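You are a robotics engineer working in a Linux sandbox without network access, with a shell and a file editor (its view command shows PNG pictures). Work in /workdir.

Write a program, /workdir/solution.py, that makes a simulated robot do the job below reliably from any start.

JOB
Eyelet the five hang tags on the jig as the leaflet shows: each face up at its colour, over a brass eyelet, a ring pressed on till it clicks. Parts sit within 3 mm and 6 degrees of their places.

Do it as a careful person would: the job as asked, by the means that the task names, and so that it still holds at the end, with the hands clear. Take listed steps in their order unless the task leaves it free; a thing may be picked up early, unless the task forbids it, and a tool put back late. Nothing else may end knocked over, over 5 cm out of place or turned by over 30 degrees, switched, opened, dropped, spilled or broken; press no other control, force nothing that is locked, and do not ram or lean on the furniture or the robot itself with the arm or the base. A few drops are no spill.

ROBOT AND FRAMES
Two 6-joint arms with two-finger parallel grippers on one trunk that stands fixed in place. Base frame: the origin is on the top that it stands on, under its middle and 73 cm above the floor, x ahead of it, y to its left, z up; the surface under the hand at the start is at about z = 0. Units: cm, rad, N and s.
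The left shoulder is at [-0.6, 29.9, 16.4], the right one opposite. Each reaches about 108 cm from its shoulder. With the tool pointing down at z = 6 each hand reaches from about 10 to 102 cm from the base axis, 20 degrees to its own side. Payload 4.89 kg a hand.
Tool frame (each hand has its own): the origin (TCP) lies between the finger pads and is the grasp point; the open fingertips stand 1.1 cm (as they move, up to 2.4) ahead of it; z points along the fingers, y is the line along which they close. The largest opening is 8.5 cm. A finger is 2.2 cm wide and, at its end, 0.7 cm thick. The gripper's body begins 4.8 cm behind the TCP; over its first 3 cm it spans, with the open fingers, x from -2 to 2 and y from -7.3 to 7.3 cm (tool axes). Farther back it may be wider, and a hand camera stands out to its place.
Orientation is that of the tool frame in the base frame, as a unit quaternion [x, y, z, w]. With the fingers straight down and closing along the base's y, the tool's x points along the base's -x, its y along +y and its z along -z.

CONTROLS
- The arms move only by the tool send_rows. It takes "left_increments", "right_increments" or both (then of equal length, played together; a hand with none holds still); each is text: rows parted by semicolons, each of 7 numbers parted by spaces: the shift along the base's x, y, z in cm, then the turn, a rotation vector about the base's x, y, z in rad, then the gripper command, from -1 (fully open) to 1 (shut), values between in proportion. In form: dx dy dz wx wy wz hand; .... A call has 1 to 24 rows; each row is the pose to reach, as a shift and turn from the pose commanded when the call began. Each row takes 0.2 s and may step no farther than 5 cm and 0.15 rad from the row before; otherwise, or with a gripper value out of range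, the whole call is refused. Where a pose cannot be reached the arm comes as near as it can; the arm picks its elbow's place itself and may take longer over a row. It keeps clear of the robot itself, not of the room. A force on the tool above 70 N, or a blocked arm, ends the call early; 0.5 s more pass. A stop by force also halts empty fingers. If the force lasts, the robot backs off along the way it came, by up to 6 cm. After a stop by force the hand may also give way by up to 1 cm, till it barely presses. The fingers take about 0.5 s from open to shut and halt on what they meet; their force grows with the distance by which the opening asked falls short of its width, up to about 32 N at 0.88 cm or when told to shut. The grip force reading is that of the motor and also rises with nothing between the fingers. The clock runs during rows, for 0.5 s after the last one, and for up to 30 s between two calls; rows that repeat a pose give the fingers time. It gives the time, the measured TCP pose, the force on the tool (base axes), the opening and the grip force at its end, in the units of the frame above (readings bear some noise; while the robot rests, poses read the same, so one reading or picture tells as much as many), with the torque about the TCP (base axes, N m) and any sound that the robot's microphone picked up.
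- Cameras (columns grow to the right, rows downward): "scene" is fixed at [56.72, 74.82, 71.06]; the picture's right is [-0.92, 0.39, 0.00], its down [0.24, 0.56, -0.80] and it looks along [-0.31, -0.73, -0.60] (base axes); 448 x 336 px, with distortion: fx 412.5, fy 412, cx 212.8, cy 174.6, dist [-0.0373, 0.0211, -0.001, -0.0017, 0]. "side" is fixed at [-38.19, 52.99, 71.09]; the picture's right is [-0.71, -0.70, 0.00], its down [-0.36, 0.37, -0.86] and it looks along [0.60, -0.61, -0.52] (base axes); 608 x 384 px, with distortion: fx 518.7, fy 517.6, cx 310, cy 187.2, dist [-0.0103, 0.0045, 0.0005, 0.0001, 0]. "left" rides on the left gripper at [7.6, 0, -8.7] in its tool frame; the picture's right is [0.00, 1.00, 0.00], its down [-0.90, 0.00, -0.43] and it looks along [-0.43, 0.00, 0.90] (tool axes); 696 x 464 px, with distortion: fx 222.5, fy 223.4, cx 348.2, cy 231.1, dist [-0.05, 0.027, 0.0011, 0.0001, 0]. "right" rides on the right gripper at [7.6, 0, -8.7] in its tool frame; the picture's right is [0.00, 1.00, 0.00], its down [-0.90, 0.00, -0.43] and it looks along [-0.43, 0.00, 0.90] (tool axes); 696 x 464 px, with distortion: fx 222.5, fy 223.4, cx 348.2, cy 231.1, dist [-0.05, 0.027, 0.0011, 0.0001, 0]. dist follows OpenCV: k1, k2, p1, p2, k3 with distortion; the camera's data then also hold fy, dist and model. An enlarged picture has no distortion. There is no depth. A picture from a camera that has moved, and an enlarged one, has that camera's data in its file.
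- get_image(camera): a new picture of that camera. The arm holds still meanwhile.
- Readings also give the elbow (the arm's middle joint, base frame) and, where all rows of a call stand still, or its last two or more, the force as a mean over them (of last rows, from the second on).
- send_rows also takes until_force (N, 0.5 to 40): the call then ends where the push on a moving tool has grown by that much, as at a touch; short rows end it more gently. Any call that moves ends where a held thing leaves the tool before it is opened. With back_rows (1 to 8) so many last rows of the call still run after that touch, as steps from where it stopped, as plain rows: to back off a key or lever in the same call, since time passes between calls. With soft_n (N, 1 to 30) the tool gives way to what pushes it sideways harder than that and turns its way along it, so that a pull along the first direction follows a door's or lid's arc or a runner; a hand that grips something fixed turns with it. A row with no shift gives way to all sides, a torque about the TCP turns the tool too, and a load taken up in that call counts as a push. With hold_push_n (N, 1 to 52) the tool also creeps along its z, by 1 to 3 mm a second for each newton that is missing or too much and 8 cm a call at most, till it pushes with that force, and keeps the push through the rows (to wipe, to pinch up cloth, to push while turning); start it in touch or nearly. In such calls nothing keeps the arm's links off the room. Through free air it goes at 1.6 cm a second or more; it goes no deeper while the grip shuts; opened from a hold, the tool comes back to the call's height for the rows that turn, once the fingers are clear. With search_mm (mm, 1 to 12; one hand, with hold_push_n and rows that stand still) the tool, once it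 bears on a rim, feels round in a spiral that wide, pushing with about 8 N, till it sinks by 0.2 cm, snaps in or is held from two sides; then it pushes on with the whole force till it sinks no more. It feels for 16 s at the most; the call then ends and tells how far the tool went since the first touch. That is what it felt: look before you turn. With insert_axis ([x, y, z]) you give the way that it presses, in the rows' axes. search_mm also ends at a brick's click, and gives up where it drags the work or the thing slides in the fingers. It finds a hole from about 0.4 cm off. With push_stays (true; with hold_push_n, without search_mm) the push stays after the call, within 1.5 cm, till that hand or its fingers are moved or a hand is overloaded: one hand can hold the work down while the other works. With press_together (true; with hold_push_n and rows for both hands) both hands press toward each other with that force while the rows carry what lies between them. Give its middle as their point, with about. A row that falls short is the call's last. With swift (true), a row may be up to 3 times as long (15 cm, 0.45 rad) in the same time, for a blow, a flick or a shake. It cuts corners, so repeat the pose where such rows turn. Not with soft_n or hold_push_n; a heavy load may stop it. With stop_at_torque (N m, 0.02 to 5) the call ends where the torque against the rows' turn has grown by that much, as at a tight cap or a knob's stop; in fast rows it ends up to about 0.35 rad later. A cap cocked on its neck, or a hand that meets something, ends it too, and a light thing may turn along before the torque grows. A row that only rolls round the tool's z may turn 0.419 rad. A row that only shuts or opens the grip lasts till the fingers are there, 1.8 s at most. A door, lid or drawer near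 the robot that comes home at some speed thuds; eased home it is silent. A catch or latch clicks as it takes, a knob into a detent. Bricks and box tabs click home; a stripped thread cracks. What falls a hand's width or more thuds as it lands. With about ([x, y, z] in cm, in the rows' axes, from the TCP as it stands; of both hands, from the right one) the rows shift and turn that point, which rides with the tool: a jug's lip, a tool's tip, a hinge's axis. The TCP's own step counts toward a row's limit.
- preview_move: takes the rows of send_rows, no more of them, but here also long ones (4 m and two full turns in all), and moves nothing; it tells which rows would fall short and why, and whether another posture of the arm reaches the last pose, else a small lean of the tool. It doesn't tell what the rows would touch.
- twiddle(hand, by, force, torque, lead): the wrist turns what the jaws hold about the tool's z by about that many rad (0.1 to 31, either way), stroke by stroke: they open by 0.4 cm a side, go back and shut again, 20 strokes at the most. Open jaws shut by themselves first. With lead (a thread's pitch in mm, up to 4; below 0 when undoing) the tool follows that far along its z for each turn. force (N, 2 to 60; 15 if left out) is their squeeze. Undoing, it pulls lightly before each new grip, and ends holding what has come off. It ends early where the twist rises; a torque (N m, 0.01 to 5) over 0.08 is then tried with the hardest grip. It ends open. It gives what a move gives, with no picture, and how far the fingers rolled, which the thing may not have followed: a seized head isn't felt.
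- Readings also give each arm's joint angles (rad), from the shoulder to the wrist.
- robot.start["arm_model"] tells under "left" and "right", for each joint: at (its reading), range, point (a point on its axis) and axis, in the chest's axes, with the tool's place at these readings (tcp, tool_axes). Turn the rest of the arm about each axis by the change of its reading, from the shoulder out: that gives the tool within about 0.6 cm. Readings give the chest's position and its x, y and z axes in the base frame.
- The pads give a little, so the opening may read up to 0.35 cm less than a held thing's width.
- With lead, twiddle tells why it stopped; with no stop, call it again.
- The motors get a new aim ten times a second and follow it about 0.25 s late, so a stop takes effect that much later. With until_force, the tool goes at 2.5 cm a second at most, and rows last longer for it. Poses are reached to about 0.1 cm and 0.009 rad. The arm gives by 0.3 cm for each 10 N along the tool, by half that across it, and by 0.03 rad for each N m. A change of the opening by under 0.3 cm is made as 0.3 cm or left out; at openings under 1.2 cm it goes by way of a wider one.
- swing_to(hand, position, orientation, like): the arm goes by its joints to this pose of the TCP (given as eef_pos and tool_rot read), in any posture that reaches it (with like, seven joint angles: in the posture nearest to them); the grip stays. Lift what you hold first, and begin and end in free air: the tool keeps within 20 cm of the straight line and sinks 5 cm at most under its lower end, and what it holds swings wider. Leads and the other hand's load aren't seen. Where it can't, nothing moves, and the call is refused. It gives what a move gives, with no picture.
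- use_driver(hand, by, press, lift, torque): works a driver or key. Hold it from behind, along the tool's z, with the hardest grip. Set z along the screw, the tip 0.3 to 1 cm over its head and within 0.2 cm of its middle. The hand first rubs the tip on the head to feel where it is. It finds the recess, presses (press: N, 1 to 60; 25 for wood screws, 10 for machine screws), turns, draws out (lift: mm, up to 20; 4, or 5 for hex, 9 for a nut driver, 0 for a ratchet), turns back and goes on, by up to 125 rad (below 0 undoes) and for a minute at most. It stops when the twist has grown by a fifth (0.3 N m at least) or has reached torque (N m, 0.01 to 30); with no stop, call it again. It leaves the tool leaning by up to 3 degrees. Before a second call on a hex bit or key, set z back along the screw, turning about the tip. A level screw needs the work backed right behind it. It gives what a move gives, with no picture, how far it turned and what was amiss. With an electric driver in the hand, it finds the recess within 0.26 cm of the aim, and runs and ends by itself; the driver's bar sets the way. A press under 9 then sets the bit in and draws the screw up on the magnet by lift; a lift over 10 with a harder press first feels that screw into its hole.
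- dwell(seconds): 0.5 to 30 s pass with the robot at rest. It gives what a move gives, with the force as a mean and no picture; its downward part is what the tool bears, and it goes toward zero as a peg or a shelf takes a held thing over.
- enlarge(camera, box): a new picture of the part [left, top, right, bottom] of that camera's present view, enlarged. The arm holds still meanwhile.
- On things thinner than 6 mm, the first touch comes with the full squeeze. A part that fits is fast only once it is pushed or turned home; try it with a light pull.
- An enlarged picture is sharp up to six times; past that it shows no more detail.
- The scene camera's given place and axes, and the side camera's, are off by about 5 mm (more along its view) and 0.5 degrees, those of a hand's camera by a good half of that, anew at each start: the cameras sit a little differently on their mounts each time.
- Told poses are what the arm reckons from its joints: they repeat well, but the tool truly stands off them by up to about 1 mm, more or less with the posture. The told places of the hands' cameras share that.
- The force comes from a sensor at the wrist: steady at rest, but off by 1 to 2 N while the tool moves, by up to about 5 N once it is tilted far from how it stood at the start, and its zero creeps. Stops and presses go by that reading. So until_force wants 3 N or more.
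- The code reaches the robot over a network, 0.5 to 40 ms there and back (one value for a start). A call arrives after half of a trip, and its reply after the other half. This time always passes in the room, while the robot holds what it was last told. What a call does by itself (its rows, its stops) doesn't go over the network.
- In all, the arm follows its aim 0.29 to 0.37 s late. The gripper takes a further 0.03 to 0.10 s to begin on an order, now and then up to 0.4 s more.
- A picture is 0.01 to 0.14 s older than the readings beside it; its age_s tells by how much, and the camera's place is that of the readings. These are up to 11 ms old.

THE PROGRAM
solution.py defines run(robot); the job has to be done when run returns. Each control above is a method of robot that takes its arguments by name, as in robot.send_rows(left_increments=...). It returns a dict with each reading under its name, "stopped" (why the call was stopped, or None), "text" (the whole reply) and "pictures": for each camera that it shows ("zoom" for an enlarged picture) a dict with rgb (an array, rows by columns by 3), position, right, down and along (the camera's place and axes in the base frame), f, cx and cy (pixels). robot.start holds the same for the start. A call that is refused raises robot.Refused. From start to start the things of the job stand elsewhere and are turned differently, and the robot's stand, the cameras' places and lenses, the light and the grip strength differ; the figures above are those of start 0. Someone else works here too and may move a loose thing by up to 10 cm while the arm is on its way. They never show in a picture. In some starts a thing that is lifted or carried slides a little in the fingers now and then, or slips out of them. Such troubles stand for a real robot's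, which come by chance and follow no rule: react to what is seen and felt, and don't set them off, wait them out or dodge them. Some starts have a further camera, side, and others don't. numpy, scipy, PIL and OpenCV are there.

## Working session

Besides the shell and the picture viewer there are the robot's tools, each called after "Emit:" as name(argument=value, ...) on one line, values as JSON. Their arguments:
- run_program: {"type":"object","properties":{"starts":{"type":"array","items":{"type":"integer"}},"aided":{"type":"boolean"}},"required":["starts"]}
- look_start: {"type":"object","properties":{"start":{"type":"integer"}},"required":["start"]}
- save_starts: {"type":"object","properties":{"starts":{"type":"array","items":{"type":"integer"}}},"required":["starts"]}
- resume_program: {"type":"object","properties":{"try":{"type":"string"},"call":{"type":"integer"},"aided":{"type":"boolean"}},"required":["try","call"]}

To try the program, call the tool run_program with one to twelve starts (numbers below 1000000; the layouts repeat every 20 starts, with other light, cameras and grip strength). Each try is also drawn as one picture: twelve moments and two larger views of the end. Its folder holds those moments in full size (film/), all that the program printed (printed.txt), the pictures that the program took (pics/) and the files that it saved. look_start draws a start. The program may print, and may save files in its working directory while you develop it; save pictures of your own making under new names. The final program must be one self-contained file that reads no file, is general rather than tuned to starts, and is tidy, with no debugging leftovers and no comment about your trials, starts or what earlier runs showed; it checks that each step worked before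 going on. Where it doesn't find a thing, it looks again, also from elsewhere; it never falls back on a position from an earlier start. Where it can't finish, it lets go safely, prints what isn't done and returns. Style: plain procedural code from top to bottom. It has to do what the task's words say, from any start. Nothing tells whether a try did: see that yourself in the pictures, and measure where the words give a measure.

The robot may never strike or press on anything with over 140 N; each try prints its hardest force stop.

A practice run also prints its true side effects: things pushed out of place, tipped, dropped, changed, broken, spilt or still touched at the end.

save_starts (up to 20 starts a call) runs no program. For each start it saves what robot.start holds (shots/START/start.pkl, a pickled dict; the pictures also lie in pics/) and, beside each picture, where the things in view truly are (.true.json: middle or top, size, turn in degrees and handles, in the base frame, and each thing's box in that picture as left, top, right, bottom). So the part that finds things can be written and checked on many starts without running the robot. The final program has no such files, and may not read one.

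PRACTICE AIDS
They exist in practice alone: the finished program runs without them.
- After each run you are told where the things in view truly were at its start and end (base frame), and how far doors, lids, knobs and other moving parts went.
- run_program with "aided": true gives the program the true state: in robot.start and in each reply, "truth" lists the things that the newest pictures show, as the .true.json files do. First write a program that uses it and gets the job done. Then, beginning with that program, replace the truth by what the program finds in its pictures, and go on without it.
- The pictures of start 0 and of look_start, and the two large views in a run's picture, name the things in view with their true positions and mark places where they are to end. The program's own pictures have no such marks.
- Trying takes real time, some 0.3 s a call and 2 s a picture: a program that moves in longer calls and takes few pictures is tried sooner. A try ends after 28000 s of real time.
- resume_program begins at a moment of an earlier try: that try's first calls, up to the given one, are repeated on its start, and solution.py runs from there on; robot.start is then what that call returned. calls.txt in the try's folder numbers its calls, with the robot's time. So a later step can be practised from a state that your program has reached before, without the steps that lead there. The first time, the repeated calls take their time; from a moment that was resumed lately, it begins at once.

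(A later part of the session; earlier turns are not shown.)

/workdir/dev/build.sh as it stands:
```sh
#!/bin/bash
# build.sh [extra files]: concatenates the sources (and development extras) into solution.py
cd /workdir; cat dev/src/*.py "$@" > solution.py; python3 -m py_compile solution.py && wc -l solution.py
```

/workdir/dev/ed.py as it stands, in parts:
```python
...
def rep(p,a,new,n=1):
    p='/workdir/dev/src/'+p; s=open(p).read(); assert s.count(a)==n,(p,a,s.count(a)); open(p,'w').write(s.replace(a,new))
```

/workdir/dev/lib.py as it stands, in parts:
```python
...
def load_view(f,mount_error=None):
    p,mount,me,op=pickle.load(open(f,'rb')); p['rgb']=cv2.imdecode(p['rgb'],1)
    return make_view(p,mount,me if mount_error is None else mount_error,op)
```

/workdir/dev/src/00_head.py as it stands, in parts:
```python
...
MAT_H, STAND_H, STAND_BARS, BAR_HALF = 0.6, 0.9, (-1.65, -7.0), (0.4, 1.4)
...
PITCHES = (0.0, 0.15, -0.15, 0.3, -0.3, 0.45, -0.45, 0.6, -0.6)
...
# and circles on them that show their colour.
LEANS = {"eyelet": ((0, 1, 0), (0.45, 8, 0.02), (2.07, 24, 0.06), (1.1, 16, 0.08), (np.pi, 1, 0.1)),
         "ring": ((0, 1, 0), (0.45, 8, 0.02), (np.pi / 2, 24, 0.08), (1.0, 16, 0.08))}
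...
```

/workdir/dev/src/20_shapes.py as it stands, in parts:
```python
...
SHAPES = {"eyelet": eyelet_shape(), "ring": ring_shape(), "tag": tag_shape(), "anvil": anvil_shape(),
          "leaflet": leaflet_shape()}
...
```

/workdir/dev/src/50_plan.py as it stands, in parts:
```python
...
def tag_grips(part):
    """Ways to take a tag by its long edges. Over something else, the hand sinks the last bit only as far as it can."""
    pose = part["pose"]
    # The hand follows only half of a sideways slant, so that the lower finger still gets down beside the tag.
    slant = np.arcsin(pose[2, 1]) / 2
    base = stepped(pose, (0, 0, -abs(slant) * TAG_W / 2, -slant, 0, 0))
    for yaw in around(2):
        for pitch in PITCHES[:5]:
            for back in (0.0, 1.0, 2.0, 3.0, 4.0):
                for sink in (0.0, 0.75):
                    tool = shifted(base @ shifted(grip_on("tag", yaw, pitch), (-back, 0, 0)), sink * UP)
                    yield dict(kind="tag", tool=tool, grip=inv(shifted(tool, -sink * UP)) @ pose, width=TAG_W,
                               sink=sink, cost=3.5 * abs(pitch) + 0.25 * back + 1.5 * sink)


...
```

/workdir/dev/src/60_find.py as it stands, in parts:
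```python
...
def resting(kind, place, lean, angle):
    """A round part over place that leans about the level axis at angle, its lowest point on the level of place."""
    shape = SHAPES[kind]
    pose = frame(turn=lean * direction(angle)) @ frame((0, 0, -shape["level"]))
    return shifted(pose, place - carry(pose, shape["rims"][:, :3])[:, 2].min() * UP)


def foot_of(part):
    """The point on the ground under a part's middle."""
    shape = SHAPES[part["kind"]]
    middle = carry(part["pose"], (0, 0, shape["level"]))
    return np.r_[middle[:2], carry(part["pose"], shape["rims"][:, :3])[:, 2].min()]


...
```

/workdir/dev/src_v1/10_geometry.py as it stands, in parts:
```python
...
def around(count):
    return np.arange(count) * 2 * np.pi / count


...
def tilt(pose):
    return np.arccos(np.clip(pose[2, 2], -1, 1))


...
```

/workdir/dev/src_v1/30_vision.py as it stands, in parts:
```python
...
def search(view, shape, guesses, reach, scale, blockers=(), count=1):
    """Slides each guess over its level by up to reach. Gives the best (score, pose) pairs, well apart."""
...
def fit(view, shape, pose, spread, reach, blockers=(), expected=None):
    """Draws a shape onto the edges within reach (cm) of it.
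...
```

```bash
cd /workdir; f=runs/015_start7/log.txt; sed -n '/^> fill 2 tag/,/^> fill 3 tag/p' $f | grep -v "preview no" | tail -36 | cut -c1-210; sed -n '/^> fill 2 ring/,/^> press/p' $f | grep -v "preview no" | cut -c1-210
```

```text
suspects v105 tag [[0.830 [40.198 28.22   1.509]] [0.830 [ 30.07  -12.907   3.251]] [0.820 [27.144 20.757  1.568]] [0.820 [34.952  2.197  0.692]] [0.770 [27.195 19.791  3.265]] [0.770 [37.163 14.411  1.219]] [0
tag v106 0.821 <[37.29 14.51  0.84] [ 0.015  0.12  -0.897]>
< survey None c556
> take <[37.29 14.51  0.84] [ 0.015  0.12  -0.897]> left
   c559 t597.5 l n11 [36.82 15.16  7.69] err [0.02 0.03 0.02] F [-0.4, 0.3, 0.5] w 6.25 0.1   
tag v107 0.921 <[37.35 14.48  0.79] [ 0.052  0.111 -0.897]>
   c561 t598.7 l n2 [36.83 15.08  5.65] err [ 0.03 -0.04  0.06] F [-0.1, 0.4, 0.6] w 5.24 0.1   
   c562 t600.1 l n3 [36.83 15.08  4.15] err [ 0.01 -0.01  0.01] F [0.2, 0.7, 0.6] w 5.24 0.1 {'until_force': 6.0}  
   c563 t603.1 l n12 [36.83 15.08  2.65] err [ 0.05 -0.    0.22] F [-0.5, -0.1, 0.9] w 5.24 0.3 {'until_force': 4.0} stopped in row 12 (left hand): the force on the tool changed by as much as was asked; the  
   c564 t605.1 l n3 [36.88 15.08  2.87] err [ 0.01 -0.03  0.15] F [-1.0, 0.8, 4.0] w 4.25 34.3   
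   c565 t606.8 l n5 [36.88 15.07  7.92] err [-0.02  0.   -0.02] F [0.1, 0.4, -0.2] w 4.25 34.6   
< take True c565
> lay left 2
   c567 t610.3 l n14 [ 29.32 -11.81  10.05] err [-0.   -0.03 -0.08] F [-0.3, 0.4, 0.2] w 4.25 34.3   
jig v108 0.811 <[24.24 -8.54  2.11] [-0.018 -0.009  3.027]> [0.811 0.811 0.155 0.324]
grip tag v109 0.858 <[ 29.26 -12.7    7.89] [ 0.005 -0.01  -1.694]> [-0.231 -0.075 -0.078 -0.001 -0.012 -0.016] [0.631 0.858 0.666 0.619 0.521]
seat eyelet v110 0.857 <[ 23.83 -12.28   2.95] [ 0.009 -0.007 -1.685]> [ 0.011 -0.001  0.024  0.001 -0.     0.   ]
   c571 t613.0 l n6 [ 23.89 -11.54   7.42] err [-0.    0.03 -0.05] F [-0.2, 0.2, 0.6] w 4.25 34.4   
   c572 t614.2 l n2 [ 23.9  -11.54   6.62] err [ 0.03  0.01 -0.01] F [-0.3, 0.2, 0.2] w 4.25 34.6 {'until_force': 6.0}  
   c573 t615.8 l n12 [ 23.91 -11.54   5.07] err [0.04 0.01 1.21] F [0.1, 0.1, 0.5] w 4.25 34.4 {'until_force': 4.0} stopped in row 6 (left hand): the force on the tool changed by as much as was asked; the c 
thread  tag 1.064 [ 0.037  0.013  1.064 -0.004 -0.     0.001]
   c574 t617.5 l n5 [ 23.95 -11.53  11.28] err [-0.06  0.02 -0.  ] F [-0.2, -0.1, -0.5] w 4.25 34.4   
   c576 t619.1 l n5 [ 29.38 -12.09  10.19] err [ 0.03 -0.   -0.01] F [-0.8, 0.3, 0.1] w 4.25 34.8   
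jig v111 0.805 <[24.23 -8.53  2.12] [-0.017 -0.009  3.027]> [0.805 0.805 0.117 0.043]
grip tag v112 0.903 <[ 29.33 -13.02   8.03] [ 0.022 -0.002 -1.685]> [ 0.062  0.003 -0.06   0.005  0.008  0.001] [0.903 0.903 0.903 0.686 0.422]
seat eyelet v113 0.824 <[ 23.82 -12.27   2.96] [ 0.008 -0.007 -1.686]> [ 0.014 -0.006  0.021  0.001 -0.001  0.   ]
   c580 t621.9 l n6 [ 23.91 -11.46   7.48] err [-0.06  0.01 -0.08] F [-0.6, 0.1, 0.3] w 4.25 34.3   
   c581 t623.1 l n2 [ 23.91 -11.46   6.68] err [-0.03  0.01 -0.01] F [-0.1, 0.4, 0.4] w 4.25 34.4 {'until_force': 6.0}  
   c582 t626.7 l n12 [ 23.93 -11.46   5.13] err [0.   0.   0.08] F [-0.1, 0.2, 1.5] w 4.25 34.1 {'until_force': 4.0} stopped in row 12 (left hand): the force on the tool changed by as much as was asked; the  
thread  tag -0.067 [ 0.003  0.002 -0.067  0.002 -0.002 -0.005]
   c583 t628.1 l n3 [ 23.93 -11.46   5.21] err [0. 0. 0.] F [-0.4, 0.2, 0.3] w 5.04 0.1   
   c584 t629.8 l n5 [ 23.93 -11.46  10.21] err [-0.01  0.02  0.02] F [-0.4, 0.1, -0.3] w 5.04 0.0   
seated tag v114 0.910 <[ 23.85 -12.38   3.14] [ 0.009 -0.005 -1.689]> [ 0.108  0.051 -0.008  0.     0.002 -0.004]
< lay True c585
< fill left c585
> fill 3 tag
> fill 2 ring
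> take <[ 31.89 -35.84   0.66] [-0. -0. -0.]> right
   c873 t1013.8 r n14 [ 31.89 -35.84   8.41] err [-0.08  0.04  0.02] F [-1.2, 0.1, 0.5] w 4.16 0.1   
ring v171 0.728 <[ 31.94 -35.88   0.54] [-0.  0. -0.]>
colour  ring [14.43  11.091  5.867] 6.893349
   c875 t1015.0 r n2 [ 31.94 -35.88   6.29] err [0.01 0.06 0.  ] F [-1.1, 0.3, 0.2] w 3.17 0.1   
   c876 t1016.5 r n3 [ 31.94 -35.88   4.79] err [-0.    0.05  0.02] F [-1.0, -0.1, 0.4] w 3.17 0.0 {'until_force': 6.0}  
   c877 t1019.5 r n12 [ 31.94 -35.88   3.29] err [ 0.01 -0.05 -0.01] F [-0.6, 0.4, 0.5] w 3.17 0.0 {'until_force': 4.0}  
   c878 t1021.6 r n3 [ 31.95 -35.9    3.29] err [ 0.   -0.03 -0.01] F [-0.8, 0.6, 0.7] w 2.16 34.5   
   c879 t1023.2 r n5 [ 31.95 -35.91   8.28] err [ 0.02 -0.02  0.02] F [-0.7, 0.4, 0.3] w 2.16 34.5   
< take True c879
> lay right 2
   c881 t1026.7 r n14 [ 23.82 -12.19  10.88] err [-0.05 -0.   -0.02] F [-0.7, -0.3, 0.3] w 2.16 34.7   
jig v172 0.737 <[24.26 -8.47  2.02] [-0.012  0.002  3.029]> [0.737 0.737 0.053 0.203]
grip ring v173 0.667 <[ 23.85 -12.15   8.05] [ 0.007 -0.028  0.67 ]> [ 0.073 -0.002 -0.077 -0.006 -0.016 -0.   ] [0.667 0.667 0.667 0.664 0.667]
seat eyelet v174 0.791 <[ 23.76 -12.22   2.88] [-0.    -0.008 -1.684]> [-0.074 -0.011  0.001  0.     0.    -0.   ]
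   c885 t1029.0 r n4 [ 23.74 -12.2    8.09] err [-0.03  0.01 -0.01] F [-0.8, -0.2, 0.9] w 2.16 34.4   
   c886 t1030.2 r n2 [ 23.74 -12.2    7.29] err [-0.03 -0.03 -0.05] F [-0.9, 0.3, 0.7] w 2.16 34.7 {'until_force': 6.0}  
   c887 t1031.9 r n10 [ 23.75 -12.21   5.94] err [0.   0.01 0.83] F [-1.3, 0.8, 1.0] w 2.16 34.7 {'until_force': 4.0} stopped in row 6 (right hand): the force on the tool changed by as much as was asked; the  
thread  ring 0.680 [ 0.001  0.009  0.68  -0.002  0.001  0.   ]
   c888 t1033.6 r n5 [ 23.75 -12.2   11.77] err [-0.01  0.   -0.04] F [-0.8, 0.2, -0.6] w 2.16 34.5   
   c890 t1036.0 r n9 [ 23.81 -12.2   11.09] err [0.05 0.03 0.03] F [-0.8, 0.1, 0.1] w 2.16 34.4   
jig v175 0.740 <[24.22 -8.44  2.02] [-0.008  0.01   3.029]> [0.740 0.740 0.125 0.406]
grip ring v176 0.638 <[ 23.84 -12.18   8.29] [-0.012 -0.009 -0.107]> [ 0.005 -0.003 -0.005 -0.007 -0.006 -0.   ] [0.637 0.637 0.638 0.367 0.359]
seat eyelet v177 0.732 <[ 23.74 -12.18   2.88] [-0.008 -0.008 -1.683]> [-0.079 -0.012  0.002  0.    -0.     0.   ]
   c894 t1038.3 r n4 [ 23.75 -12.16   8.1 ] err [0.06 0.01 0.01] F [-0.7, 0.0, 0.8] w 2.12 34.3   
   c895 t1039.5 r n2 [ 23.75 -12.17   7.3 ] err [ 0.04 -0.   -0.03] F [-1.5, 0.0, 0.8] w 2.12 34.1 {'until_force': 6.0}  
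   c896 t1042.3 r n10 [ 23.74 -12.18   5.95] err [ 0.05 -0.02  0.13] F [-0.6, -0.5, 1.3] w 2.12 34.4 {'until_force': 4.0} stopped in row 10 (right hand): the force on the tool changed by as much as was asked; t
thread  ring -0.018 [ 0.046 -0.019 -0.018  0.001 -0.002 -0.   ]
   c897 t1043.7 r n3 [ 23.79 -12.2    6.08] err [0. 0. 0.] F [-1.3, -0.2, 1.0] w 2.92 0.1   
   c898 t1045.3 r n5 [ 23.79 -12.2   11.08] err [-0.01  0.02  0.03] F [-0.8, 0.3, 0.3] w 2.92 0.1   
seated ring v178 0.720 <[ 23.69 -12.19   3.36] [-0.013 -0.007 -1.683]> [ 0.037 -0.121  0.086 -0.003 -0.003 -0.   ]
colour  ring [9.53  7.712 4.845] 3.7754192
< lay True c899
< fill right c899
> press right 2
```

```bash
cd /workdir; cat dev/lib.py | head -50; cat dev/ed.py
```

```text
import os; os.environ.setdefault('OMP_NUM_THREADS','1'); os.environ.setdefault('OPENBLAS_NUM_THREADS','1')
import glob,pickle,time,sys
exec(compile(''.join(open(f).read() for f in sorted(glob.glob('/workdir/dev/src/*.py'))),'src','exec'))
np.set_printoptions(precision=3,suppress=True,linewidth=170)
def overlay(view,items,crop=None,size=None):
    im=np.clip(view['image'],0,255).astype(np.uint8)[:,:,::-1].copy(); U=[]
    for shape,pose,*b in items:
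        P,T=shown_edges(shape,pose,view['camera'][:3,3],view['gripper']+list(b[0] if b else []))
        for u,v in to_pixels(view['camera'],view['lens'],carry(pose,P)):
            if abs(u)<2000 and abs(v)<2000: cv2.circle(im,(int(u*16),int(v*16)),10,(255,0,255),-1,cv2.LINE_AA,4)
    return im
def sheet(ims,cols,out,scale=1):
    H=max(i.shape[0] for i in ims);W=max(i.shape[1] for i in ims)
    ims=[cv2.copyMakeBorder(i,0,H-i.shape[0],0,W-i.shape[1],0) for i in ims]
    while len(ims)%cols: ims.append(ims[0]*0)
    im=np.vstack([np.hstack(ims[i:i+cols]) for i in range(0,len(ims),cols)])
    cv2.imwrite(out,cv2.resize(im,None,fx=scale,fy=scale,interpolation=cv2.INTER_AREA))
def load_view(f,mount_error=None):
    p,mount,me,op=pickle.load(open(f,'rb')); p['rgb']=cv2.imdecode(p['rgb'],1)
    return make_view(p,mount,me if mount_error is None else mount_error,op)
def sub(p,a,b,new):
    p='/workdir/dev/src/'+p; s=open(p).read(); i=s.index(a); j=s.index(b,i) if b else len(s)
    open(p,'w').write(s[:i]+new+s[j:])
def rep(p,a,new,n=1):
    p='/workdir/dev/src/'+p; s=open(p).read(); assert s.count(a)==n,(p,a,s.count(a)); open(p,'w').write(s.replace(a,new))
```

```bash
cd /workdir; cat > /tmp/e.py <<'EOF'
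exec(open('/workdir/dev/ed.py').read())
rep('00_head.py','(np.pi, 1, 0.1))','(np.pi, 1, 0.2))')
rep('50_plan.py','''    for yaw in around(2):
        for pitch in PITCHES[:5]:
''','''    # Off its stand a tag can be pinched only with the pads' corners: their flat ends would ride up on it.
    on_stand = abs(pose[2, 3] - MAT_H - STAND_H) < 0.25 and tilt(pose) < 0.06
    for yaw in around(2):
        for pitch in PITCHES[0 if on_stand else 1:5]:
''')
EOF
python3 /tmp/e.py; cat > /tmp/t.py <<'EOF'
exec(open('/workdir/dev/lib.py').read())
def note(*a): pass
for i in (34,35,36,37,38):
    v=load_view('/workdir/runs/015_start7/v%03d.pkl'%i)
    shape=SHAPES['eyelet']
    out=[]
    for lean,count,h in LEANS['eyelet']:
        guess = search(v, shape, [resting('eyelet', np.array([8.7,-29.5,0.1]), lean, angle) for angle in around(count)], 1.0, 14)[0][1]
        score, pose = fit(v, shape, guess, (0.4, 0.4, 0.4, 0.2, 0.2, 1e-3), 0.17)
        out.append((round(score,2),round(foot_of(dict(kind='eyelet',pose=pose))[2],2)))
    print(i,out)
EOF
python3 /tmp/t.py
```

```text
34 [(0.78, np.float64(0.17)), (0.34, np.float64(0.09)), (0.42, np.float64(0.03)), (0.36, np.float64(-0.04)), (0.78, np.float64(-0.71))]
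35 [(0.84, np.float64(-0.16)), (0.33, np.float64(-0.28)), (0.35, np.float64(-0.42)), (0.33, np.float64(0.38)), (0.72, np.float64(-1.18))]
36 [(0.78, np.float64(0.18)), (0.44, np.float64(-0.15)), (0.43, np.float64(0.06)), (0.34, np.float64(-0.04)), (0.78, np.float64(-0.73))]
37 [(0.81, np.float64(-0.04)), (0.37, np.float64(-0.14)), (0.34, np.float64(-0.39)), (0.34, np.float64(0.1)), (0.68, np.float64(-0.92))]
38 [(0.78, np.float64(0.14)), (0.39, np.float64(-0.08)), (0.39, np.float64(0.07)), (0.37, np.float64(-0.05)), (0.78, np.float64(-0.73))]
```

```bash
cd /workdir; bash dev/build.sh dev/dbg.py; cat dev/sum.py; df -h /workdir | tail -1; du -sh runs
```

```text
1612 solution.py
# sum.py RUNPREFIX : short digest of the logs
import sys,glob,re,os
for d in sorted(sum((glob.glob('/workdir/runs/%s*'%a) for a in sys.argv[1:]),[]),key=lambda d:(d.split('/')[-1][:3],int(d.split('start')[1]))):
    if not os.path.exists(d+'/log.txt'): print(d,'no log'); continue
    L=open(d+'/log.txt').read().split('\n'); cur='prep'; ev=[]; t=0
    for i,l in enumerate(L):
        m=re.match(r'\s+c(\d+) t([\d.]+)',l)
        if m: c,t=m.groups()
        if l.startswith('> fill'): cur=l[7:].replace(' ','')
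        if 'left the tool' in l: ev.append('%s SLIP@c%s'%(cur,c))
        elif m and 'stopped' in l and 'as much as was aske' not in l: ev.append('%s STOP@c%s(%s)'%(cur,c,l.split('stopped')[1][:60]))
        elif m and 'thud' in l: ev.append('%s thud@c%s'%(cur,c))
        if l.startswith('< take False'): ev.append(cur+' take-'+l.split()[-1])
        if l.startswith('< lay False'): ev.append(cur+' lay-'+l.split()[-1])
        if l.startswith('< press False'): ev.append(cur+' press-'+l.split()[-1])
        if l.startswith('> set_aside'): ev.append(cur+' aside')
        if l.startswith('> slide'): ev.append(cur+' slide')
        if l.startswith('felt'): ev.append(cur+' felt')
        if l.startswith('grip '):
            m2=re.search(r'> \[([^\]]*)\]',l); v=[float(x) for x in m2.group(1).split()]
            sc=float(l.split()[3])
            if max(map(abs,v[:3]))>0.25 or abs(v[4])>0.2 or sc<0.5: ev.append('%s grip(%.2f %s)'%(cur,sc,' '.join('%.2f'%x for x in v)))
    print(d.split('/')[-1],'t',t,'c',c,'|',open(d+'/printed.txt').read().strip().replace('\n',' / ')[:400])
    if ev: print('     ','; '.join(ev)[:700])
/dev/vda        252G  3.3G   78G   5% /
1.9G	runs
```

Emit:
run_program(starts=[106,107,108,109,110,111,112])

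```text
start 106: the program ran to its end; ended at 615 s after 518 calls; force stops 0; side effects: none; picture: runs/017_start106/film.png
truly, at the start (base frame, cm): eyelet jig middle [24.6, -1.0, 2.3], turned -90.0 degrees; brass eyelet middle [15.4, -22.5, 1.1], turned 86.0 degrees; red hang tag middle [23.8, 28.2, 1.6], turned -87.0 degrees; brass eyelet middle [3.7, -22.2, 0.6], turned 167.0 degrees; yellow hang tag middle [36.8, 21.0, 1.6], turned -92.0 degrees; brass eyelet middle [16.3, -34.6, 1.2], turned 119.0 degrees; green hang tag middle [23.8, 35.4, 1.6], turned -88.0 degrees; brass eyelet middle [26.3, -22.5, 1.2], turned -90.0 degrees; blue hang tag middle [23.8, 21.0, 1.6], turned -93.0 degrees; brass eyelet middle [26.3, -28.0, 1.2], turned -90.0 degrees; white hang tag middle [36.8, 28.2, 1.6], turned -89.0 degrees; black snap ring middle [32.3, -22.5, 1.1], turned -90.0 degrees; black snap ring middle [31.4, -28.8, 1.1], turned -73.0 degrees; black snap ring middle [31.8, -37.6, 1.1], turned -10.0 degrees; black snap ring middle [40.4, -20.5, 1.1], turned -123.0 degrees; black snap ring middle [38.1, -31.6, 1.1], turned 170.0 degrees
truly, at the end (base frame, cm): eyelet jig middle [24.6, -1.0, 2.3], turned -90.0 degrees; brass eyelet middle [28.4, 5.5, 3.6], turned 90.0 degrees; red hang tag middle [25.0, 11.8, 3.3], turned -89.0 degrees; brass eyelet middle [28.4, -1.0, 3.6], turned 144.0 degrees; yellow hang tag middle [25.0, 5.5, 3.3], turned -90.0 degrees; brass eyelet middle [28.4, 11.8, 3.6], turned 142.0 degrees; green hang tag middle [25.0, -1.1, 3.3], turned -90.0 degrees; brass eyelet middle [28.4, -7.3, 3.6], turned -68.0 degrees; blue hang tag middle [25.0, -7.4, 3.3], turned -90.0 degrees; brass eyelet middle [28.4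, -13.8, 3.6], turned -68.0 degrees; white hang tag middle [25.0, -13.8, 3.3], turned -90.0 degrees; black snap ring middle [28.4, -7.3, 3.9], turned -112.0 degrees; black snap ring middle [28.4, -1.0, 3.9], turned -29.0 degrees; black snap ring middle [28.4, 11.8, 3.9], turned 58.0 degrees; black snap ring middle [28.4, -13.8, 3.9], turned -123.0 degrees; black snap ring middle [28.4, 5.5, 3.9], turned -145.0 degrees

start 107: the program ran to its end; ended at 596 s after 514 calls; force stops 0; side effects: none; picture: runs/017_start107/film.png
truly, at the start (base frame, cm): eyelet jig middle [24.3, -8.4, 2.1], turned 174.0 degrees; brass eyelet middle [10.4, -19.5, 0.6], turned -89.0 degrees; red hang tag middle [23.8, 28.2, 1.6], turned -87.0 degrees; brass eyelet middle [8.8, -29.5, 0.6], turned 117.0 degrees; yellow hang tag middle [36.8, 21.0, 1.6], turned -92.0 degrees; brass eyelet middle [4.6, -29.6, 0.6], turned 92.0 degrees; green hang tag middle [23.8, 35.4, 1.6], turned -88.0 degrees; brass eyelet middle [26.3, -22.5, 1.2], turned -90.0 degrees; blue hang tag middle [23.8, 21.0, 1.6], turned -93.0 degrees; brass eyelet middle [26.3, -28.0, 1.2], turned -90.0 degrees; white hang tag middle [36.8, 28.2, 1.6], turned -89.0 degrees; black snap ring middle [30.4, -22.5, 1.1], turned 150.0 degrees; black snap ring middle [31.0, -29.1, 1.1], turned 125.0 degrees; black snap ring middle [32.0, -35.9, 1.1], turned 91.0 degrees; black snap ring middle [40.7, -20.5, 1.1], turned 33.0 degrees; black snap ring middle [36.7, -27.0, 1.1], turned 86.0 degrees
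truly, at the end (base frame, cm): eyelet jig middle [24.3, -8.4, 2.1], turned 174.0 degrees; brass eyelet middle [23.9, -12.2, 3.5], turned -95.0 degrees; red hang tag middle [37.0, -10.2, 3.3], turned 174.0 degrees; brass eyelet middle [36.6, -13.7, 3.6], turned 110.0 degrees; yellow hang tag middle [30.6, -9.5, 3.2], turned 174.0 degrees; brass eyelet middle [30.3, -12.9, 3.5], turned 74.0 degrees; green hang tag middle [24.3, -8.8, 3.2], turned 173.0 degrees; brass eyelet middle [17.6, -11.5, 3.4], turned -74.0 degrees; blue hang tag middle [17.9, -8.1, 3.1], turned 174.0 degrees; brass eyelet middle [11.2, -10.8, 3.4], turned -74.0 degrees; white hang tag middle [11.6, -7.4, 3.1], turned 174.0 degrees; black snap ring middle [30.3, -12.9, 3.8], turned 167.0 degrees; black snap ring middle [17.6, -11.5, 3.7], turned 163.0 degrees; black snap ring middle [36.6, -13.7, 3.9], turned 129.0 degrees; black snap ring middle [11.2, -10.8, 3.6], turned 94.0 degrees; black snap ring middle [23.9, -12.2, 3.7], turned 124.0 degrees

start 108: the program ran to its end; ended at 536 s after 1921 calls; force stops 0; side effects: none; picture: runs/017_start108/film.png
truly, at the start (base frame, cm): eyelet jig middle [24.6, -1.0, 2.3], turned -90.0 degrees; brass eyelet middle [16.0, -21.5, 1.2], turned -46.0 degrees; red hang tag middle [23.8, 28.2, 1.6], turned -87.0 degrees; brass eyelet middle [4.2, -20.6, 0.6], turned -17.0 degrees; yellow hang tag middle [36.8, 21.0, 1.6], turned -92.0 degrees; brass eyelet middle [14.8, -32.2, 0.9], turned -86.0 degrees; green hang tag middle [23.8, 35.4, 1.6], turned -88.0 degrees; brass eyelet middle [26.3, -22.5, 1.2], turned -90.0 degrees; blue hang tag middle [23.8, 21.0, 1.6], turned -93.0 degrees; brass eyelet middle [26.3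, -28.0, 1.2], turned -90.0 degrees; white hang tag middle [36.8, 28.2, 1.6], turned -89.0 degrees; black snap ring middle [32.3, -22.5, 1.1], turned -90.0 degrees; black snap ring middle [32.3, -28.0, 1.1], turned -90.0 degrees; black snap ring middle [27.9, -36.8, 1.1], turned -28.0 degrees; black snap ring middle [41.4, -19.6, 1.1], turned -46.0 degrees; black snap ring middle [37.8, -30.3, 1.1], turned -76.0 degrees
truly, at the end (base frame, cm): eyelet jig middle [24.6, -1.0, 2.3], turned -90.0 degrees; brass eyelet middle [28.4, 5.4, 3.6], turned -24.0 degrees; red hang tag middle [25.1, 11.8, 3.3], turned -90.0 degrees; brass eyelet middle [28.5, 11.8, 3.6], turned -38.0 degrees; yellow hang tag middle [25.1, 5.5, 3.3], turned -90.0 degrees; brass eyelet middle [14.8, -32.2, 0.9], turned -87.0 degrees; green hang tag middle [25.1, -1.0, 3.3], turned -90.0 degrees; brass eyelet middle [28.5, -1.0, 3.6], turned -68.0 degrees; blue hang tag middle [25.1, -7.4, 3.3], turned -90.0 degrees; brass eyelet middle [28.4, -7.4, 3.6], turned -45.0 degrees; white hang tag middle [36.8, 28.2, 1.6], turned -89.0 degrees; black snap ring middle [28.5, -1.0, 3.9], turned -67.0 degrees; black snap ring middle [28.4, -7.4, 3.9], turned -45.0 degrees; black snap ring middle [28.5, 11.8, 3.9], turned 40.0 degrees; black snap ring middle [41.4, -19.6, 1.1], turned -46.0 degrees; black snap ring middle [28.4, 5.4, 3.9], turned -31.0 degrees
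Not done at station 5: eyelet not laid, tag not laid, ring not laid, ring not pressed home

start 109: the program ran to its end; ended at 652 s after 515 calls; force stops 0; side effects: none; picture: runs/017_start109/film.png
truly, at the start (base frame, cm): eyelet jig middle [27.3, -11.0, 2.1], turned -26.0 degrees; brass eyelet middle [25.7, -34.1, 1.2], turned -93.0 degrees; red hang tag middle [28.8, 18.2, 1.6], turned -87.0 degrees; brass eyelet middle [21.4, -38.5, 1.2], turned -98.0 degrees; yellow hang tag middle [41.8, 11.0, 1.6], turned -92.0 degrees; brass eyelet middle [22.7, -56.8, 0.6], turned -57.0 degrees; green hang tag middle [28.8, 25.4, 1.6], turned -88.0 degrees; brass eyelet middle [31.3, -32.5, 1.2], turned -90.0 degrees; blue hang tag middle [28.8, 11.0, 1.6], turned -93.0 degrees; brass eyelet middle [32.2, -41.1, 1.2], turned 65.0 degrees; white hang tag middle [41.8, 18.2, 1.6], turned -89.0 degrees; black snap ring middle [37.3, -32.5, 1.1], turned -90.0 degrees; black snap ring middle [37.3, -38.0, 1.1], turned -90.0 degrees; black snap ring middle [35.1, -46.6, 1.1], turned 89.0 degrees; black snap ring middle [41.5, -29.4, 1.1], turned -146.0 degrees; black snap ring middle [43.7, -36.8, 1.1], turned -163.0 degrees
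truly, at the end (base frame, cm): eyelet jig middle [27.3, -11.0, 2.1], turned -26.0 degrees; brass eyelet middle [40.5, -13.2, 3.6], turned -74.0 degrees; red hang tag middle [16.0, -5.0, 3.0], turned -26.0 degrees; brass eyelet middle [17.5, -1.9, 3.4], turned -34.0 degrees; yellow hang tag middle [21.8, -7.8, 3.1], turned -26.0 degrees; brass eyelet middle [29.0, -7.6, 3.5], turned -89.0 degrees; green hang tag middle [27.5, -10.7, 3.2], turned -26.0 degrees; brass eyelet middle [34.7, -10.3, 3.6], turned -94.0 degrees; blue hang tag middle [33.2, -13.5, 3.2], turned -26.0 degrees; brass eyelet middle [23.3, -4.7, 3.4], turned 129.0 degrees; white hang tag middle [39.0, -16.3, 3.3], turned -27.0 degrees; black snap ring middle [17.5, -1.9, 3.6], turned -26.0 degrees; black snap ring middle [23.3, -4.7, 3.7], turned -27.0 degrees; black snap ring middle [40.5, -13.2, 3.9], turned 153.0 degrees; black snap ring middle [29.0, -7.6, 3.8], turned -105.0 degrees; black snap ring middle [34.7, -10.3, 3.8], turned -122.0 degrees

start 110: the program ran to its end; ended at 603 s after 473 calls; force stops 0; side effects: none; picture: runs/017_start110/film.png
truly, at the start (base frame, cm): eyelet jig middle [25.6, 10.2, 2.1], turned 5.0 degrees; brass eyelet middle [16.8, -14.6, 1.2], turned -105.0 degrees; red hang tag middle [23.8, 33.2, 1.6], turned -87.0 degrees; brass eyelet middle [3.1, -13.1, 0.6], turned -162.0 degrees; yellow hang tag middle [36.8, 26.0, 1.6], turned -92.0 degrees; brass eyelet middle [17.5, -30.0, 1.2], turned 115.0 degrees; green hang tag middle [23.8, 40.4, 1.6], turned -88.0 degrees; brass eyelet middle [25.2, -18.0, 1.2], turned -89.0 degrees; blue hang tag middle [23.8, 26.0, 1.6], turned -93.0 degrees; brass eyelet middle [26.1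, -24.2, 1.2], turned 138.0 degrees; white hang tag middle [36.8, 33.2, 1.6], turned -89.0 degrees; black snap ring middle [32.3, -17.5, 1.1], turned -90.0 degrees; black snap ring middle [31.1, -25.1, 1.1], turned -93.0 degrees; black snap ring middle [33.0, -34.2, 1.1], turned 89.0 degrees; black snap ring middle [41.9, -15.9, 1.1], turned 85.0 degrees; black snap ring middle [39.8, -24.3, 1.1], turned -67.0 degrees
truly, at the end (base frame, cm): eyelet jig middle [25.6, 10.2, 2.1], turned 5.0 degrees; brass eyelet middle [19.0, 13.5, 3.4], turned -82.0 degrees; red hang tag middle [12.9, 9.6, 3.1], turned 5.0 degrees; brass eyelet middle [12.6, 12.9, 3.4], turned -158.0 degrees; yellow hang tag middle [19.3, 10.1, 3.1], turned 5.0 degrees; brass eyelet middle [25.3, 14.1, 3.5], turned 141.0 degrees; green hang tag middle [25.7, 10.7, 3.2], turned 5.0 degrees; brass eyelet middle [31.7, 14.6, 3.6], turned -18.0 degrees; blue hang tag middle [32.0, 11.2, 3.2], turned 5.0 degrees; brass eyelet middle [38.1, 15.1, 3.6], turned 163.0 degrees; white hang tag middle [38.4, 11.7, 3.3], turned 5.0 degrees; black snap ring middle [31.7, 14.6, 3.8], turned -62.0 degrees; black snap ring middle [12.6, 12.9, 3.6], turned -20.0 degrees; black snap ring middle [19.0, 13.5, 3.7], turned -178.0 degrees; black snap ring middle [38.0, 15.1, 3.9], turned 113.0 degrees; black snap ring middle [25.3, 14.1, 3.7], turned -18.0 degrees

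start 111: the program ran to its end; ended at 545 s after 1928 calls; force stops 0; side effects: none; picture: runs/017_start111/film.png
truly, at the start (base frame, cm): eyelet jig middle [25.6, 2.1, 2.1], turned 2.0 degrees; brass eyelet middle [14.4, -22.0, 0.6], turned -8.0 degrees; red hang tag middle [23.8, 28.2, 1.6], turned -87.0 degrees; brass eyelet middle [15.4, -31.6, 1.1], turned 32.0 degrees; yellow hang tag middle [36.8, 21.0, 1.6], turned -92.0 degrees; brass eyelet middle [20.7, -39.6, 1.2], turned -126.0 degrees; green hang tag middle [23.8, 35.4, 1.6], turned -88.0 degrees; brass eyelet middle [22.9, -23.2, 1.2], turned -25.0 degrees; blue hang tag middle [23.8, 21.0, 1.6], turned -93.0 degrees; brass eyelet middle [26.3, -28.0, 1.2], turned -90.0 degrees; white hang tag middle [36.8, 28.2, 1.6], turned -89.0 degrees; black snap ring middle [31.6, -19.8, 1.1], turned 119.0 degrees; black snap ring middle [31.0, -29.9, 1.1], turned 92.0 degrees; black snap ring middle [30.1, -38.6, 1.1], turned 172.0 degrees; black snap ring middle [37.8, -22.5, 1.1], turned -90.0 degrees; black snap ring middle [41.3, -26.4, 1.1], turned -35.0 degrees
truly, at the end (base frame, cm): eyelet jig middle [25.6, 2.1, 2.1], turned 2.0 degrees; brass eyelet middle [12.6, 5.3, 3.4], turned 17.0 degrees; red hang tag middle [12.8, 1.9, 3.1], turned 3.0 degrees; brass eyelet middle [15.4, -31.6, 1.1], turned 32.0 degrees; yellow hang tag middle [19.2, 2.2, 3.1], turned 2.0 degrees; brass eyelet middle [19.0, 5.7, 3.4], turned -55.0 degrees; green hang tag middle [25.6, 2.4, 3.2], turned 2.0 degrees; brass eyelet middle [25.5, 5.9, 3.5], turned 0.0 degrees; blue hang tag middle [32.0, 2.8, 3.2], turned 3.0 degrees; brass eyelet middle [31.8, 6.1, 3.5], turned -43.0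 degrees; white hang tag middle [36.8, 28.2, 1.6], turned -89.0 degrees; black snap ring middle [25.5, 5.9, 3.7], turned 145.0 degrees; black snap ring middle [31.0, -29.9, 1.1], turned 92.0 degrees; black snap ring middle [12.6, 5.3, 3.6], turned -96.0 degrees; black snap ring middle [19.0, 5.7, 3.7], turned -20.0 degrees; black snap ring middle [31.8, 6.1, 3.8], turned 13.0 degrees
Not done at station 5: eyelet not laid, tag not laid, ring not laid, ring not pressed home

start 112: the program ran to its end; ended at 594 s after 461 calls; force stops 0; side effects: none; picture: runs/017_start112/film.png
truly, at the start (base frame, cm): eyelet jig middle [26.9, 1.8, 2.1], turned 148.0 degrees; brass eyelet middle [14.0, -23.0, 0.6], turned 35.0 degrees; red hang tag middle [28.8, 33.2, 1.6], turned -87.0 degrees; brass eyelet middle [21.5, -23.5, 1.2], turned -106.0 degrees; yellow hang tag middle [41.8, 26.0, 1.6], turned -92.0 degrees; brass eyelet middle [22.0, -32.5, 1.2], turned 92.0 degrees; green hang tag middle [28.8, 40.4, 1.6], turned -88.0 degrees; brass eyelet middle [31.3, -17.5, 1.2], turned -90.0 degrees; blue hang tag middle [28.8, 26.0, 1.6], turned -93.0 degrees; brass eyelet middle [31.3, -23.0, 1.2], turned -90.0 degrees; white hang tag middle [41.8, 33.2, 1.6], turned -89.0 degrees; black snap ring middle [37.3, -17.5, 1.1], turned -90.0 degrees; black snap ring middle [37.0, -28.4, 1.1], turned 7.0 degrees; black snap ring middle [34.6, -35.4, 1.1], turned -94.0 degrees; black snap ring middle [42.8, -17.5, 1.1], turned -90.0 degrees; black snap ring middle [42.0, -29.0, 1.1], turned 64.0 degrees
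truly, at the end (base frame, cm): eyelet jig middle [26.9, 1.9, 2.1], turned 148.0 degrees; brass eyelet middle [35.7, -8.1, 3.6], turned 59.0 degrees; red hang tag middle [37.5, -5.3, 3.3], turned 148.0 degrees; brass eyelet middle [19.5, 2.0, 3.4], turned -71.0 degrees; yellow hang tag middle [32.0, -1.9, 3.2], turned 148.0 degrees; brass eyelet middle [24.9, -1.3, 3.5], turned 126.0 degrees; green hang tag middle [26.6, 1.5, 3.2], turned 148.0 degrees; brass eyelet middle [30.3, -4.7, 3.5], turned -77.0 degrees; blue hang tag middle [21.2, 4.9, 3.1], turned 149.0 degrees; brass eyelet middle [14.0, 5.4, 3.3], turned -55.0 degrees; white hang tag middle [15.8, 8.2, 3.0], turned 148.0 degrees; black snap ring middle [19.5, 2.0, 3.6], turned -54.0 degrees; black snap ring middle [35.7, -8.1, 3.9], turned 42.0 degrees; black snap ring middle [30.3, -4.7, 3.8], turned -37.0 degrees; black snap ring middle [24.9, -1.3, 3.7], turned -51.0 degrees; black snap ring middle [14.0, 5.4, 3.6], turned 123.0 degrees
```

```bash
cd /workdir; python3 dev/sum.py 017; for s in 108 111; do sed -n '/^> fill 4 eyelet/,/^> fill 0 tag/p' runs/017_start$s/log.txt | cut -c1-170 | head -30; grep -n "^eyelet v" runs/017_start$s/log.txt | head -7; done
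```

```text
017_start106 t 614.9 c 518 | 
      1eyelet take-c155
017_start107 t 595.6 c 514 | 
      1eyelet SLIP@c166; 1ring take-c385
017_start108 t 535.7 c 1921 | Not done at station 5: eyelet not laid, tag not laid, ring not laid, ring not pressed home
      4eyelet slide; 4eyelet slide; 4eyelet slide; 4eyelet slide; 4eyelet slide; 4eyelet slide; 4eyelet slide; 4eyelet slide; 4eyelet slide; 4eyelet slide; 4eyelet slide; 4eyelet slide; 0tag grip(0.88 -0.08 0.03 -0.35 0.00 -0.16 0.00)
017_start109 t 652.1 c 515 | 
      2eyelet SLIP@c145; 2eyelet lay-c145; 2eyelet aside; 3eyelet STOP@c228( in row 3 (right hand): it sank and bears again, or is held ); 3eyelet felt
017_start110 t 603.0 c 473 | 
      3eyelet STOP@c174( in row 3 (right hand): it sank and bears again, or is held ); 3eyelet felt; 0ring take-c306
017_start111 t 545.2 c 1928 | Not done at station 5: eyelet not laid, tag not laid, ring not laid, ring not pressed home
      4eyelet slide; 4eyelet slide; 4eyelet slide; 4eyelet slide; 4eyelet slide; 4eyelet slide; 4eyelet slide; 4eyelet slide; 4eyelet slide; 4eyelet slide; 4eyelet slide; 4eyelet slide
017_start112 t 594.2 c 461 | 
      2ring grip(0.67 0.07 0.02 -0.27 -0.01 -0.02 -0.00)
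> fill 4 eyelet
   c222 t214.7 r n18 [ 38. -33.  48.] err [ 0.04 -0.02 -0.02] F [0.5, -0.1, -0.8] w 1.88 0.1   
      preview no left <[ 14.18 -32.02   3.44] [2.443 1.636 0.411]> 33 row 20: the arm would meet the other arm; short by 1.1 cm an
      preview no left <[ 14.18 -32.02   3.44] [2.443 1.636 0.411]> 43 row 21: the arm would meet the other arm; short by 3.8 cm an
      preview no left <[ 14.18 -32.02   3.44] [2.443 1.636 0.411]> 32 row 21: the arm would meet the other arm; short by 2.5 cm an
      preview no left <[ 14.18 -32.02   3.44] [2.443 1.636 0.411]> 39 row 21: the arm would meet the other arm; short by 0.5 cm an
      preview no left <[ 14.18 -32.02   3.44] [2.762 1.148 0.461]> 34 row 21: the arm would meet the other arm; short by 5.3 cm an
      preview no left <[ 14.18 -32.02   3.44] [2.762 1.148 0.461]> 44 row 21: the arm would meet the other arm; short by 0.7 cm an
      preview no left <[ 14.18 -32.02   3.44] [2.762 1.148 0.461]> 33 row 21: the arm would meet the other arm; short by 1.1 cm an
      preview no left <[ 14.18 -32.02   3.44] [2.762 1.148 0.461]> 41 row 22: the arm would meet the other arm; short by 4.4 cm an
      preview no left <[ 14.18 -32.02   3.44] [-1.588  2.371 -0.249]> 31 row 20: the arm would meet the other arm; short by 2.0 cm an
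      preview no left <[ 14.18 -32.02   3.44] [-1.588  2.371 -0.249]> 54 row 22: the arm would meet the other arm; short by 3.7 cm an
      preview no left <[ 14.18 -32.02   3.44] [-1.588  2.371 -0.249]> 30 row 21: the arm would meet the other arm; short by 1.2 cm an
      preview no left <[ 14.18 -32.02   3.44] [-1.588  2.371 -0.249]> 52 row 22: the arm would meet the other arm; short by 3.9 cm an
      preview no left <[ 14.18 -32.02   3.44] [2.046 2.051 0.348]> 32 row 20: the arm would meet the other arm; short by 4.4 cm an
      preview no left <[ 14.18 -32.02   3.44] [2.046 2.051 0.348]> 42 row 21: the arm would meet the other arm; short by 5.3 cm an
      preview no left <[ 14.18 -32.02   3.44] [2.046 2.051 0.348]> 30 row 21: the arm would meet the other arm; short by 2.1 cm an
      preview no left <[ 14.18 -32.02   3.44] [2.046 2.051 0.348]> 39 row 21: the arm would meet the other arm; short by 1.3 cm an
      preview no left <[ 14.18 -31.9    3.59] [2.409 1.575 0.222]> 33 row 20: the arm would meet the other arm; short by 0.6 cm an
      preview no left <[ 14.18 -31.9    3.59] [2.409 1.575 0.222]> 42 row 21: the arm would meet the other arm; short by 2.5 cm an
      preview no left <[ 14.18 -31.9    3.59] [2.409 1.575 0.222]> 32 row 21: the arm would meet the other arm; short by 2.1 cm an
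      preview no left <[ 14.18 -31.9    3.59] [2.409 1.575 0.222]> 39 row 22: the arm would meet the other arm; short by 6.2 cm an
      preview no left <[ 14.22 -31.93   3.6 ] [2.742 1.113 0.249]> 34 row 21: the arm would meet the other arm; short by 4.5 cm an
      preview no left <[ 14.22 -31.93   3.6 ] [2.742 1.113 0.249]> 43 row 21: the arm would meet the other arm; short by 2.5 cm an
      preview no left <[ 14.22 -31.93   3.6 ] [2.742 1.113 0.249]> 33 row 21: the arm would meet the other arm; short by 0.4 cm an
      preview no left <[ 14.22 -31.93   3.6 ] [2.742 1.113 0.249]> 40 row 22: the arm would meet the other arm; short by 3.6 cm an
      preview no left <[ 14.14 -31.89   3.58] [2.007 1.962 0.188]> 32 row 20: the arm would meet the other arm; short by 4.4 cm an
      preview no left <[ 14.14 -31.89   3.58] [2.007 1.962 0.188]> 42 row 21: the arm would meet the other arm; short by 4.7 cm an
      preview no left <[ 14.14 -31.89   3.58] [2.007 1.962 0.188]> 30 row 21: the arm would meet the other arm; short by 2.2 cm an
      preview no left <[ 14.14 -31.89   3.58] [2.007 1.962 0.188]> 39 row 21: the arm would meet the other arm; short by 1.2 cm an
57:eyelet v018 0.847 <[ 26.32 -28.06   0.18] [0. 0. 0.]>
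59:eyelet v019 0.876 <[ 26.31 -22.47   0.16] [0. 0. 0.]>
61:eyelet v020 0.609 <[ 37.64 -30.25   1.73] [1.037 1.959 0.137]>
78:eyelet v028 0.848 <[ 15.94 -21.71   0.09] [-0. -0.  0.]>
80:eyelet v029 0.898 <[  4.28 -20.63   0.1 ] [-0. -0.  0.]>
82:eyelet v030 0.736 <[ 15.1  -31.99   0.73] [ 0.01  -0.327  0.002]>
146:eyelet v031 0.786 <[  4.2  -20.67   0.05] [-0. -0.  0.]>
> fill 4 eyelet
   c226 t216.0 r n21 [ 38. -33.  48.] err [-0.01  0.02  0.03] F [0.8, 0.5, -0.9] w 1.87 0.0   
      preview no left <[ 14.28 -31.41   3.39] [2.301 1.48  0.459]> 33 row 20: the arm would meet the other arm; short by 1.0 cm an
      preview no left <[ 14.28 -31.41   3.39] [2.301 1.48  0.459]> 44 row 21: the arm would meet the other arm; short by 0.6 cm an
      preview no left <[ 14.28 -31.41   3.39] [2.301 1.48  0.459]> 32 row 21: the arm would meet the other arm; short by 3.1 cm an
      preview no left <[ 14.28 -31.41   3.39] [2.301 1.48  0.459]> 41 row 21: the arm would meet the other arm; short by 0.5 cm an
      preview no left <[ 14.31 -31.44   3.41] [2.642 1.055 0.524]> 34 row 21: the arm would meet the other arm; short by 5.6 cm an
      preview no left <[ 14.31 -31.44   3.41] [2.642 1.055 0.524]> 44 row 21: the arm would meet the other arm; short by 0.9 cm an
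      preview no left <[ 14.31 -31.44   3.41] [2.642 1.055 0.524]> 33 row 21: the arm would meet the other arm; short by 1.1 cm an
      preview no left <[ 14.31 -31.44   3.41] [2.642 1.055 0.524]> 41 row 22: the arm would meet the other arm; short by 3.9 cm an
      preview no left <[ 14.67 -31.11   3.46] [2.637 1.096 0.732]> 34 row 21: the arm would meet the other arm; short by 6.2 cm an
      preview no left <[ 14.67 -31.11   3.46] [2.637 1.096 0.732]> 45 row 21: the arm would meet the other arm; short by 2.1 cm an
      preview no left <[ 14.67 -31.11   3.46] [2.637 1.096 0.732]> 33 row 21: the arm would meet the other arm; short by 1.2 cm an
      preview no left <[ 14.67 -31.11   3.46] [2.637 1.096 0.732]> 43 row 22: the arm would meet the other arm; short by 1.1 cm an
      preview no left <[ 14.35 -31.34   3.53] [2.634 1.009 0.319]> 34 row 21: the arm would meet the other arm; short by 4.6 cm an
      preview no left <[ 14.35 -31.34   3.53] [2.634 1.009 0.319]> 43 row 21: the arm would meet the other arm; short by 2.6 cm an
      preview no left <[ 14.35 -31.34   3.53] [2.634 1.009 0.319]> 33 row 21: the arm would meet the other arm; short by 0.4 cm an
      preview no left <[ 14.35 -31.34   3.53] [2.634 1.009 0.319]> 40 row 22: the arm would meet the other arm; short by 3.2 cm an
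      preview no left <[ 14.28 -31.29   3.48] [2.281 1.408 0.28 ]> 33 row 21: the arm would meet the other arm; short by 6.2 cm an
      preview no left <[ 14.28 -31.29   3.48] [2.281 1.408 0.28 ]> 43 row 21: the arm would meet the other arm; short by 2.6 cm an
      preview no left <[ 14.28 -31.29   3.48] [2.281 1.408 0.28 ]> 32 row 21: the arm would meet the other arm; short by 2.6 cm an
      preview no left <[ 14.28 -31.29   3.48] [2.281 1.408 0.28 ]> 40 row 22: the arm would meet the other arm; short by 6.1 cm an
      preview no left <[ 14.35 -31.34   3.53] [-1.032  2.694 -0.443]> 29 row 19: the arm would meet the other arm; short by 0.4 cm an
      preview no left <[ 14.35 -31.34   3.53] [-1.032  2.694 -0.443]> 50 row 21: the arm would meet the other arm; short by 3.5 cm an
      preview no left <[ 14.35 -31.34   3.53] [-1.032  2.694 -0.443]> 28 row 22: the arm would meet the other arm; short by 5.1 cm an
      preview no left <[ 14.35 -31.34   3.53] [-1.032  2.694 -0.443]> 48 row 23: the arm would meet the other arm; short by 6.4 cm an
      preview no left <[ 14.44 -31.24   3.6 ] [2.613 0.96  0.119]> 35 row 21: the arm would meet the other arm; short by 3.6 cm an
      preview no left <[ 14.44 -31.24   3.6 ] [2.613 0.96  0.119]> 43 row 21: the arm would meet the other arm; short by 1.3 cm an
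      preview no left <[ 14.44 -31.24   3.6 ] [2.613 0.96  0.119]> 34 row 22: the arm would meet the other arm; short by 2.6 cm an
      preview no left <[ 14.44 -31.24   3.6 ] [2.613 0.96  0.119]> 40 row 22: the arm would meet the other arm; short by 2.7 cm an
57:eyelet v018 0.845 <[ 26.31 -28.06   0.21] [0. 0. 0.]>
59:eyelet v019 0.861 <[ 22.82 -23.19   0.09] [ 0. -0.  0.]>
61:eyelet v020 0.841 <[ 20.73 -39.66   0.59] [ 0. -0.  0.]>
79:eyelet v029 0.858 <[ 14.4  -22.     0.16] [ 0.  0. -0.]>
81:eyelet v030 0.706 <[ 15.77 -31.5    0.78] [ 0.011 -0.537  0.002]>
144:eyelet v031 0.803 <[ 14.35 -22.02  -0.05] [-0.  0.  0.]>
175:eyelet v036 0.793 <[ 20.64 -39.6    0.69] [-0. -0. -0.]>
```

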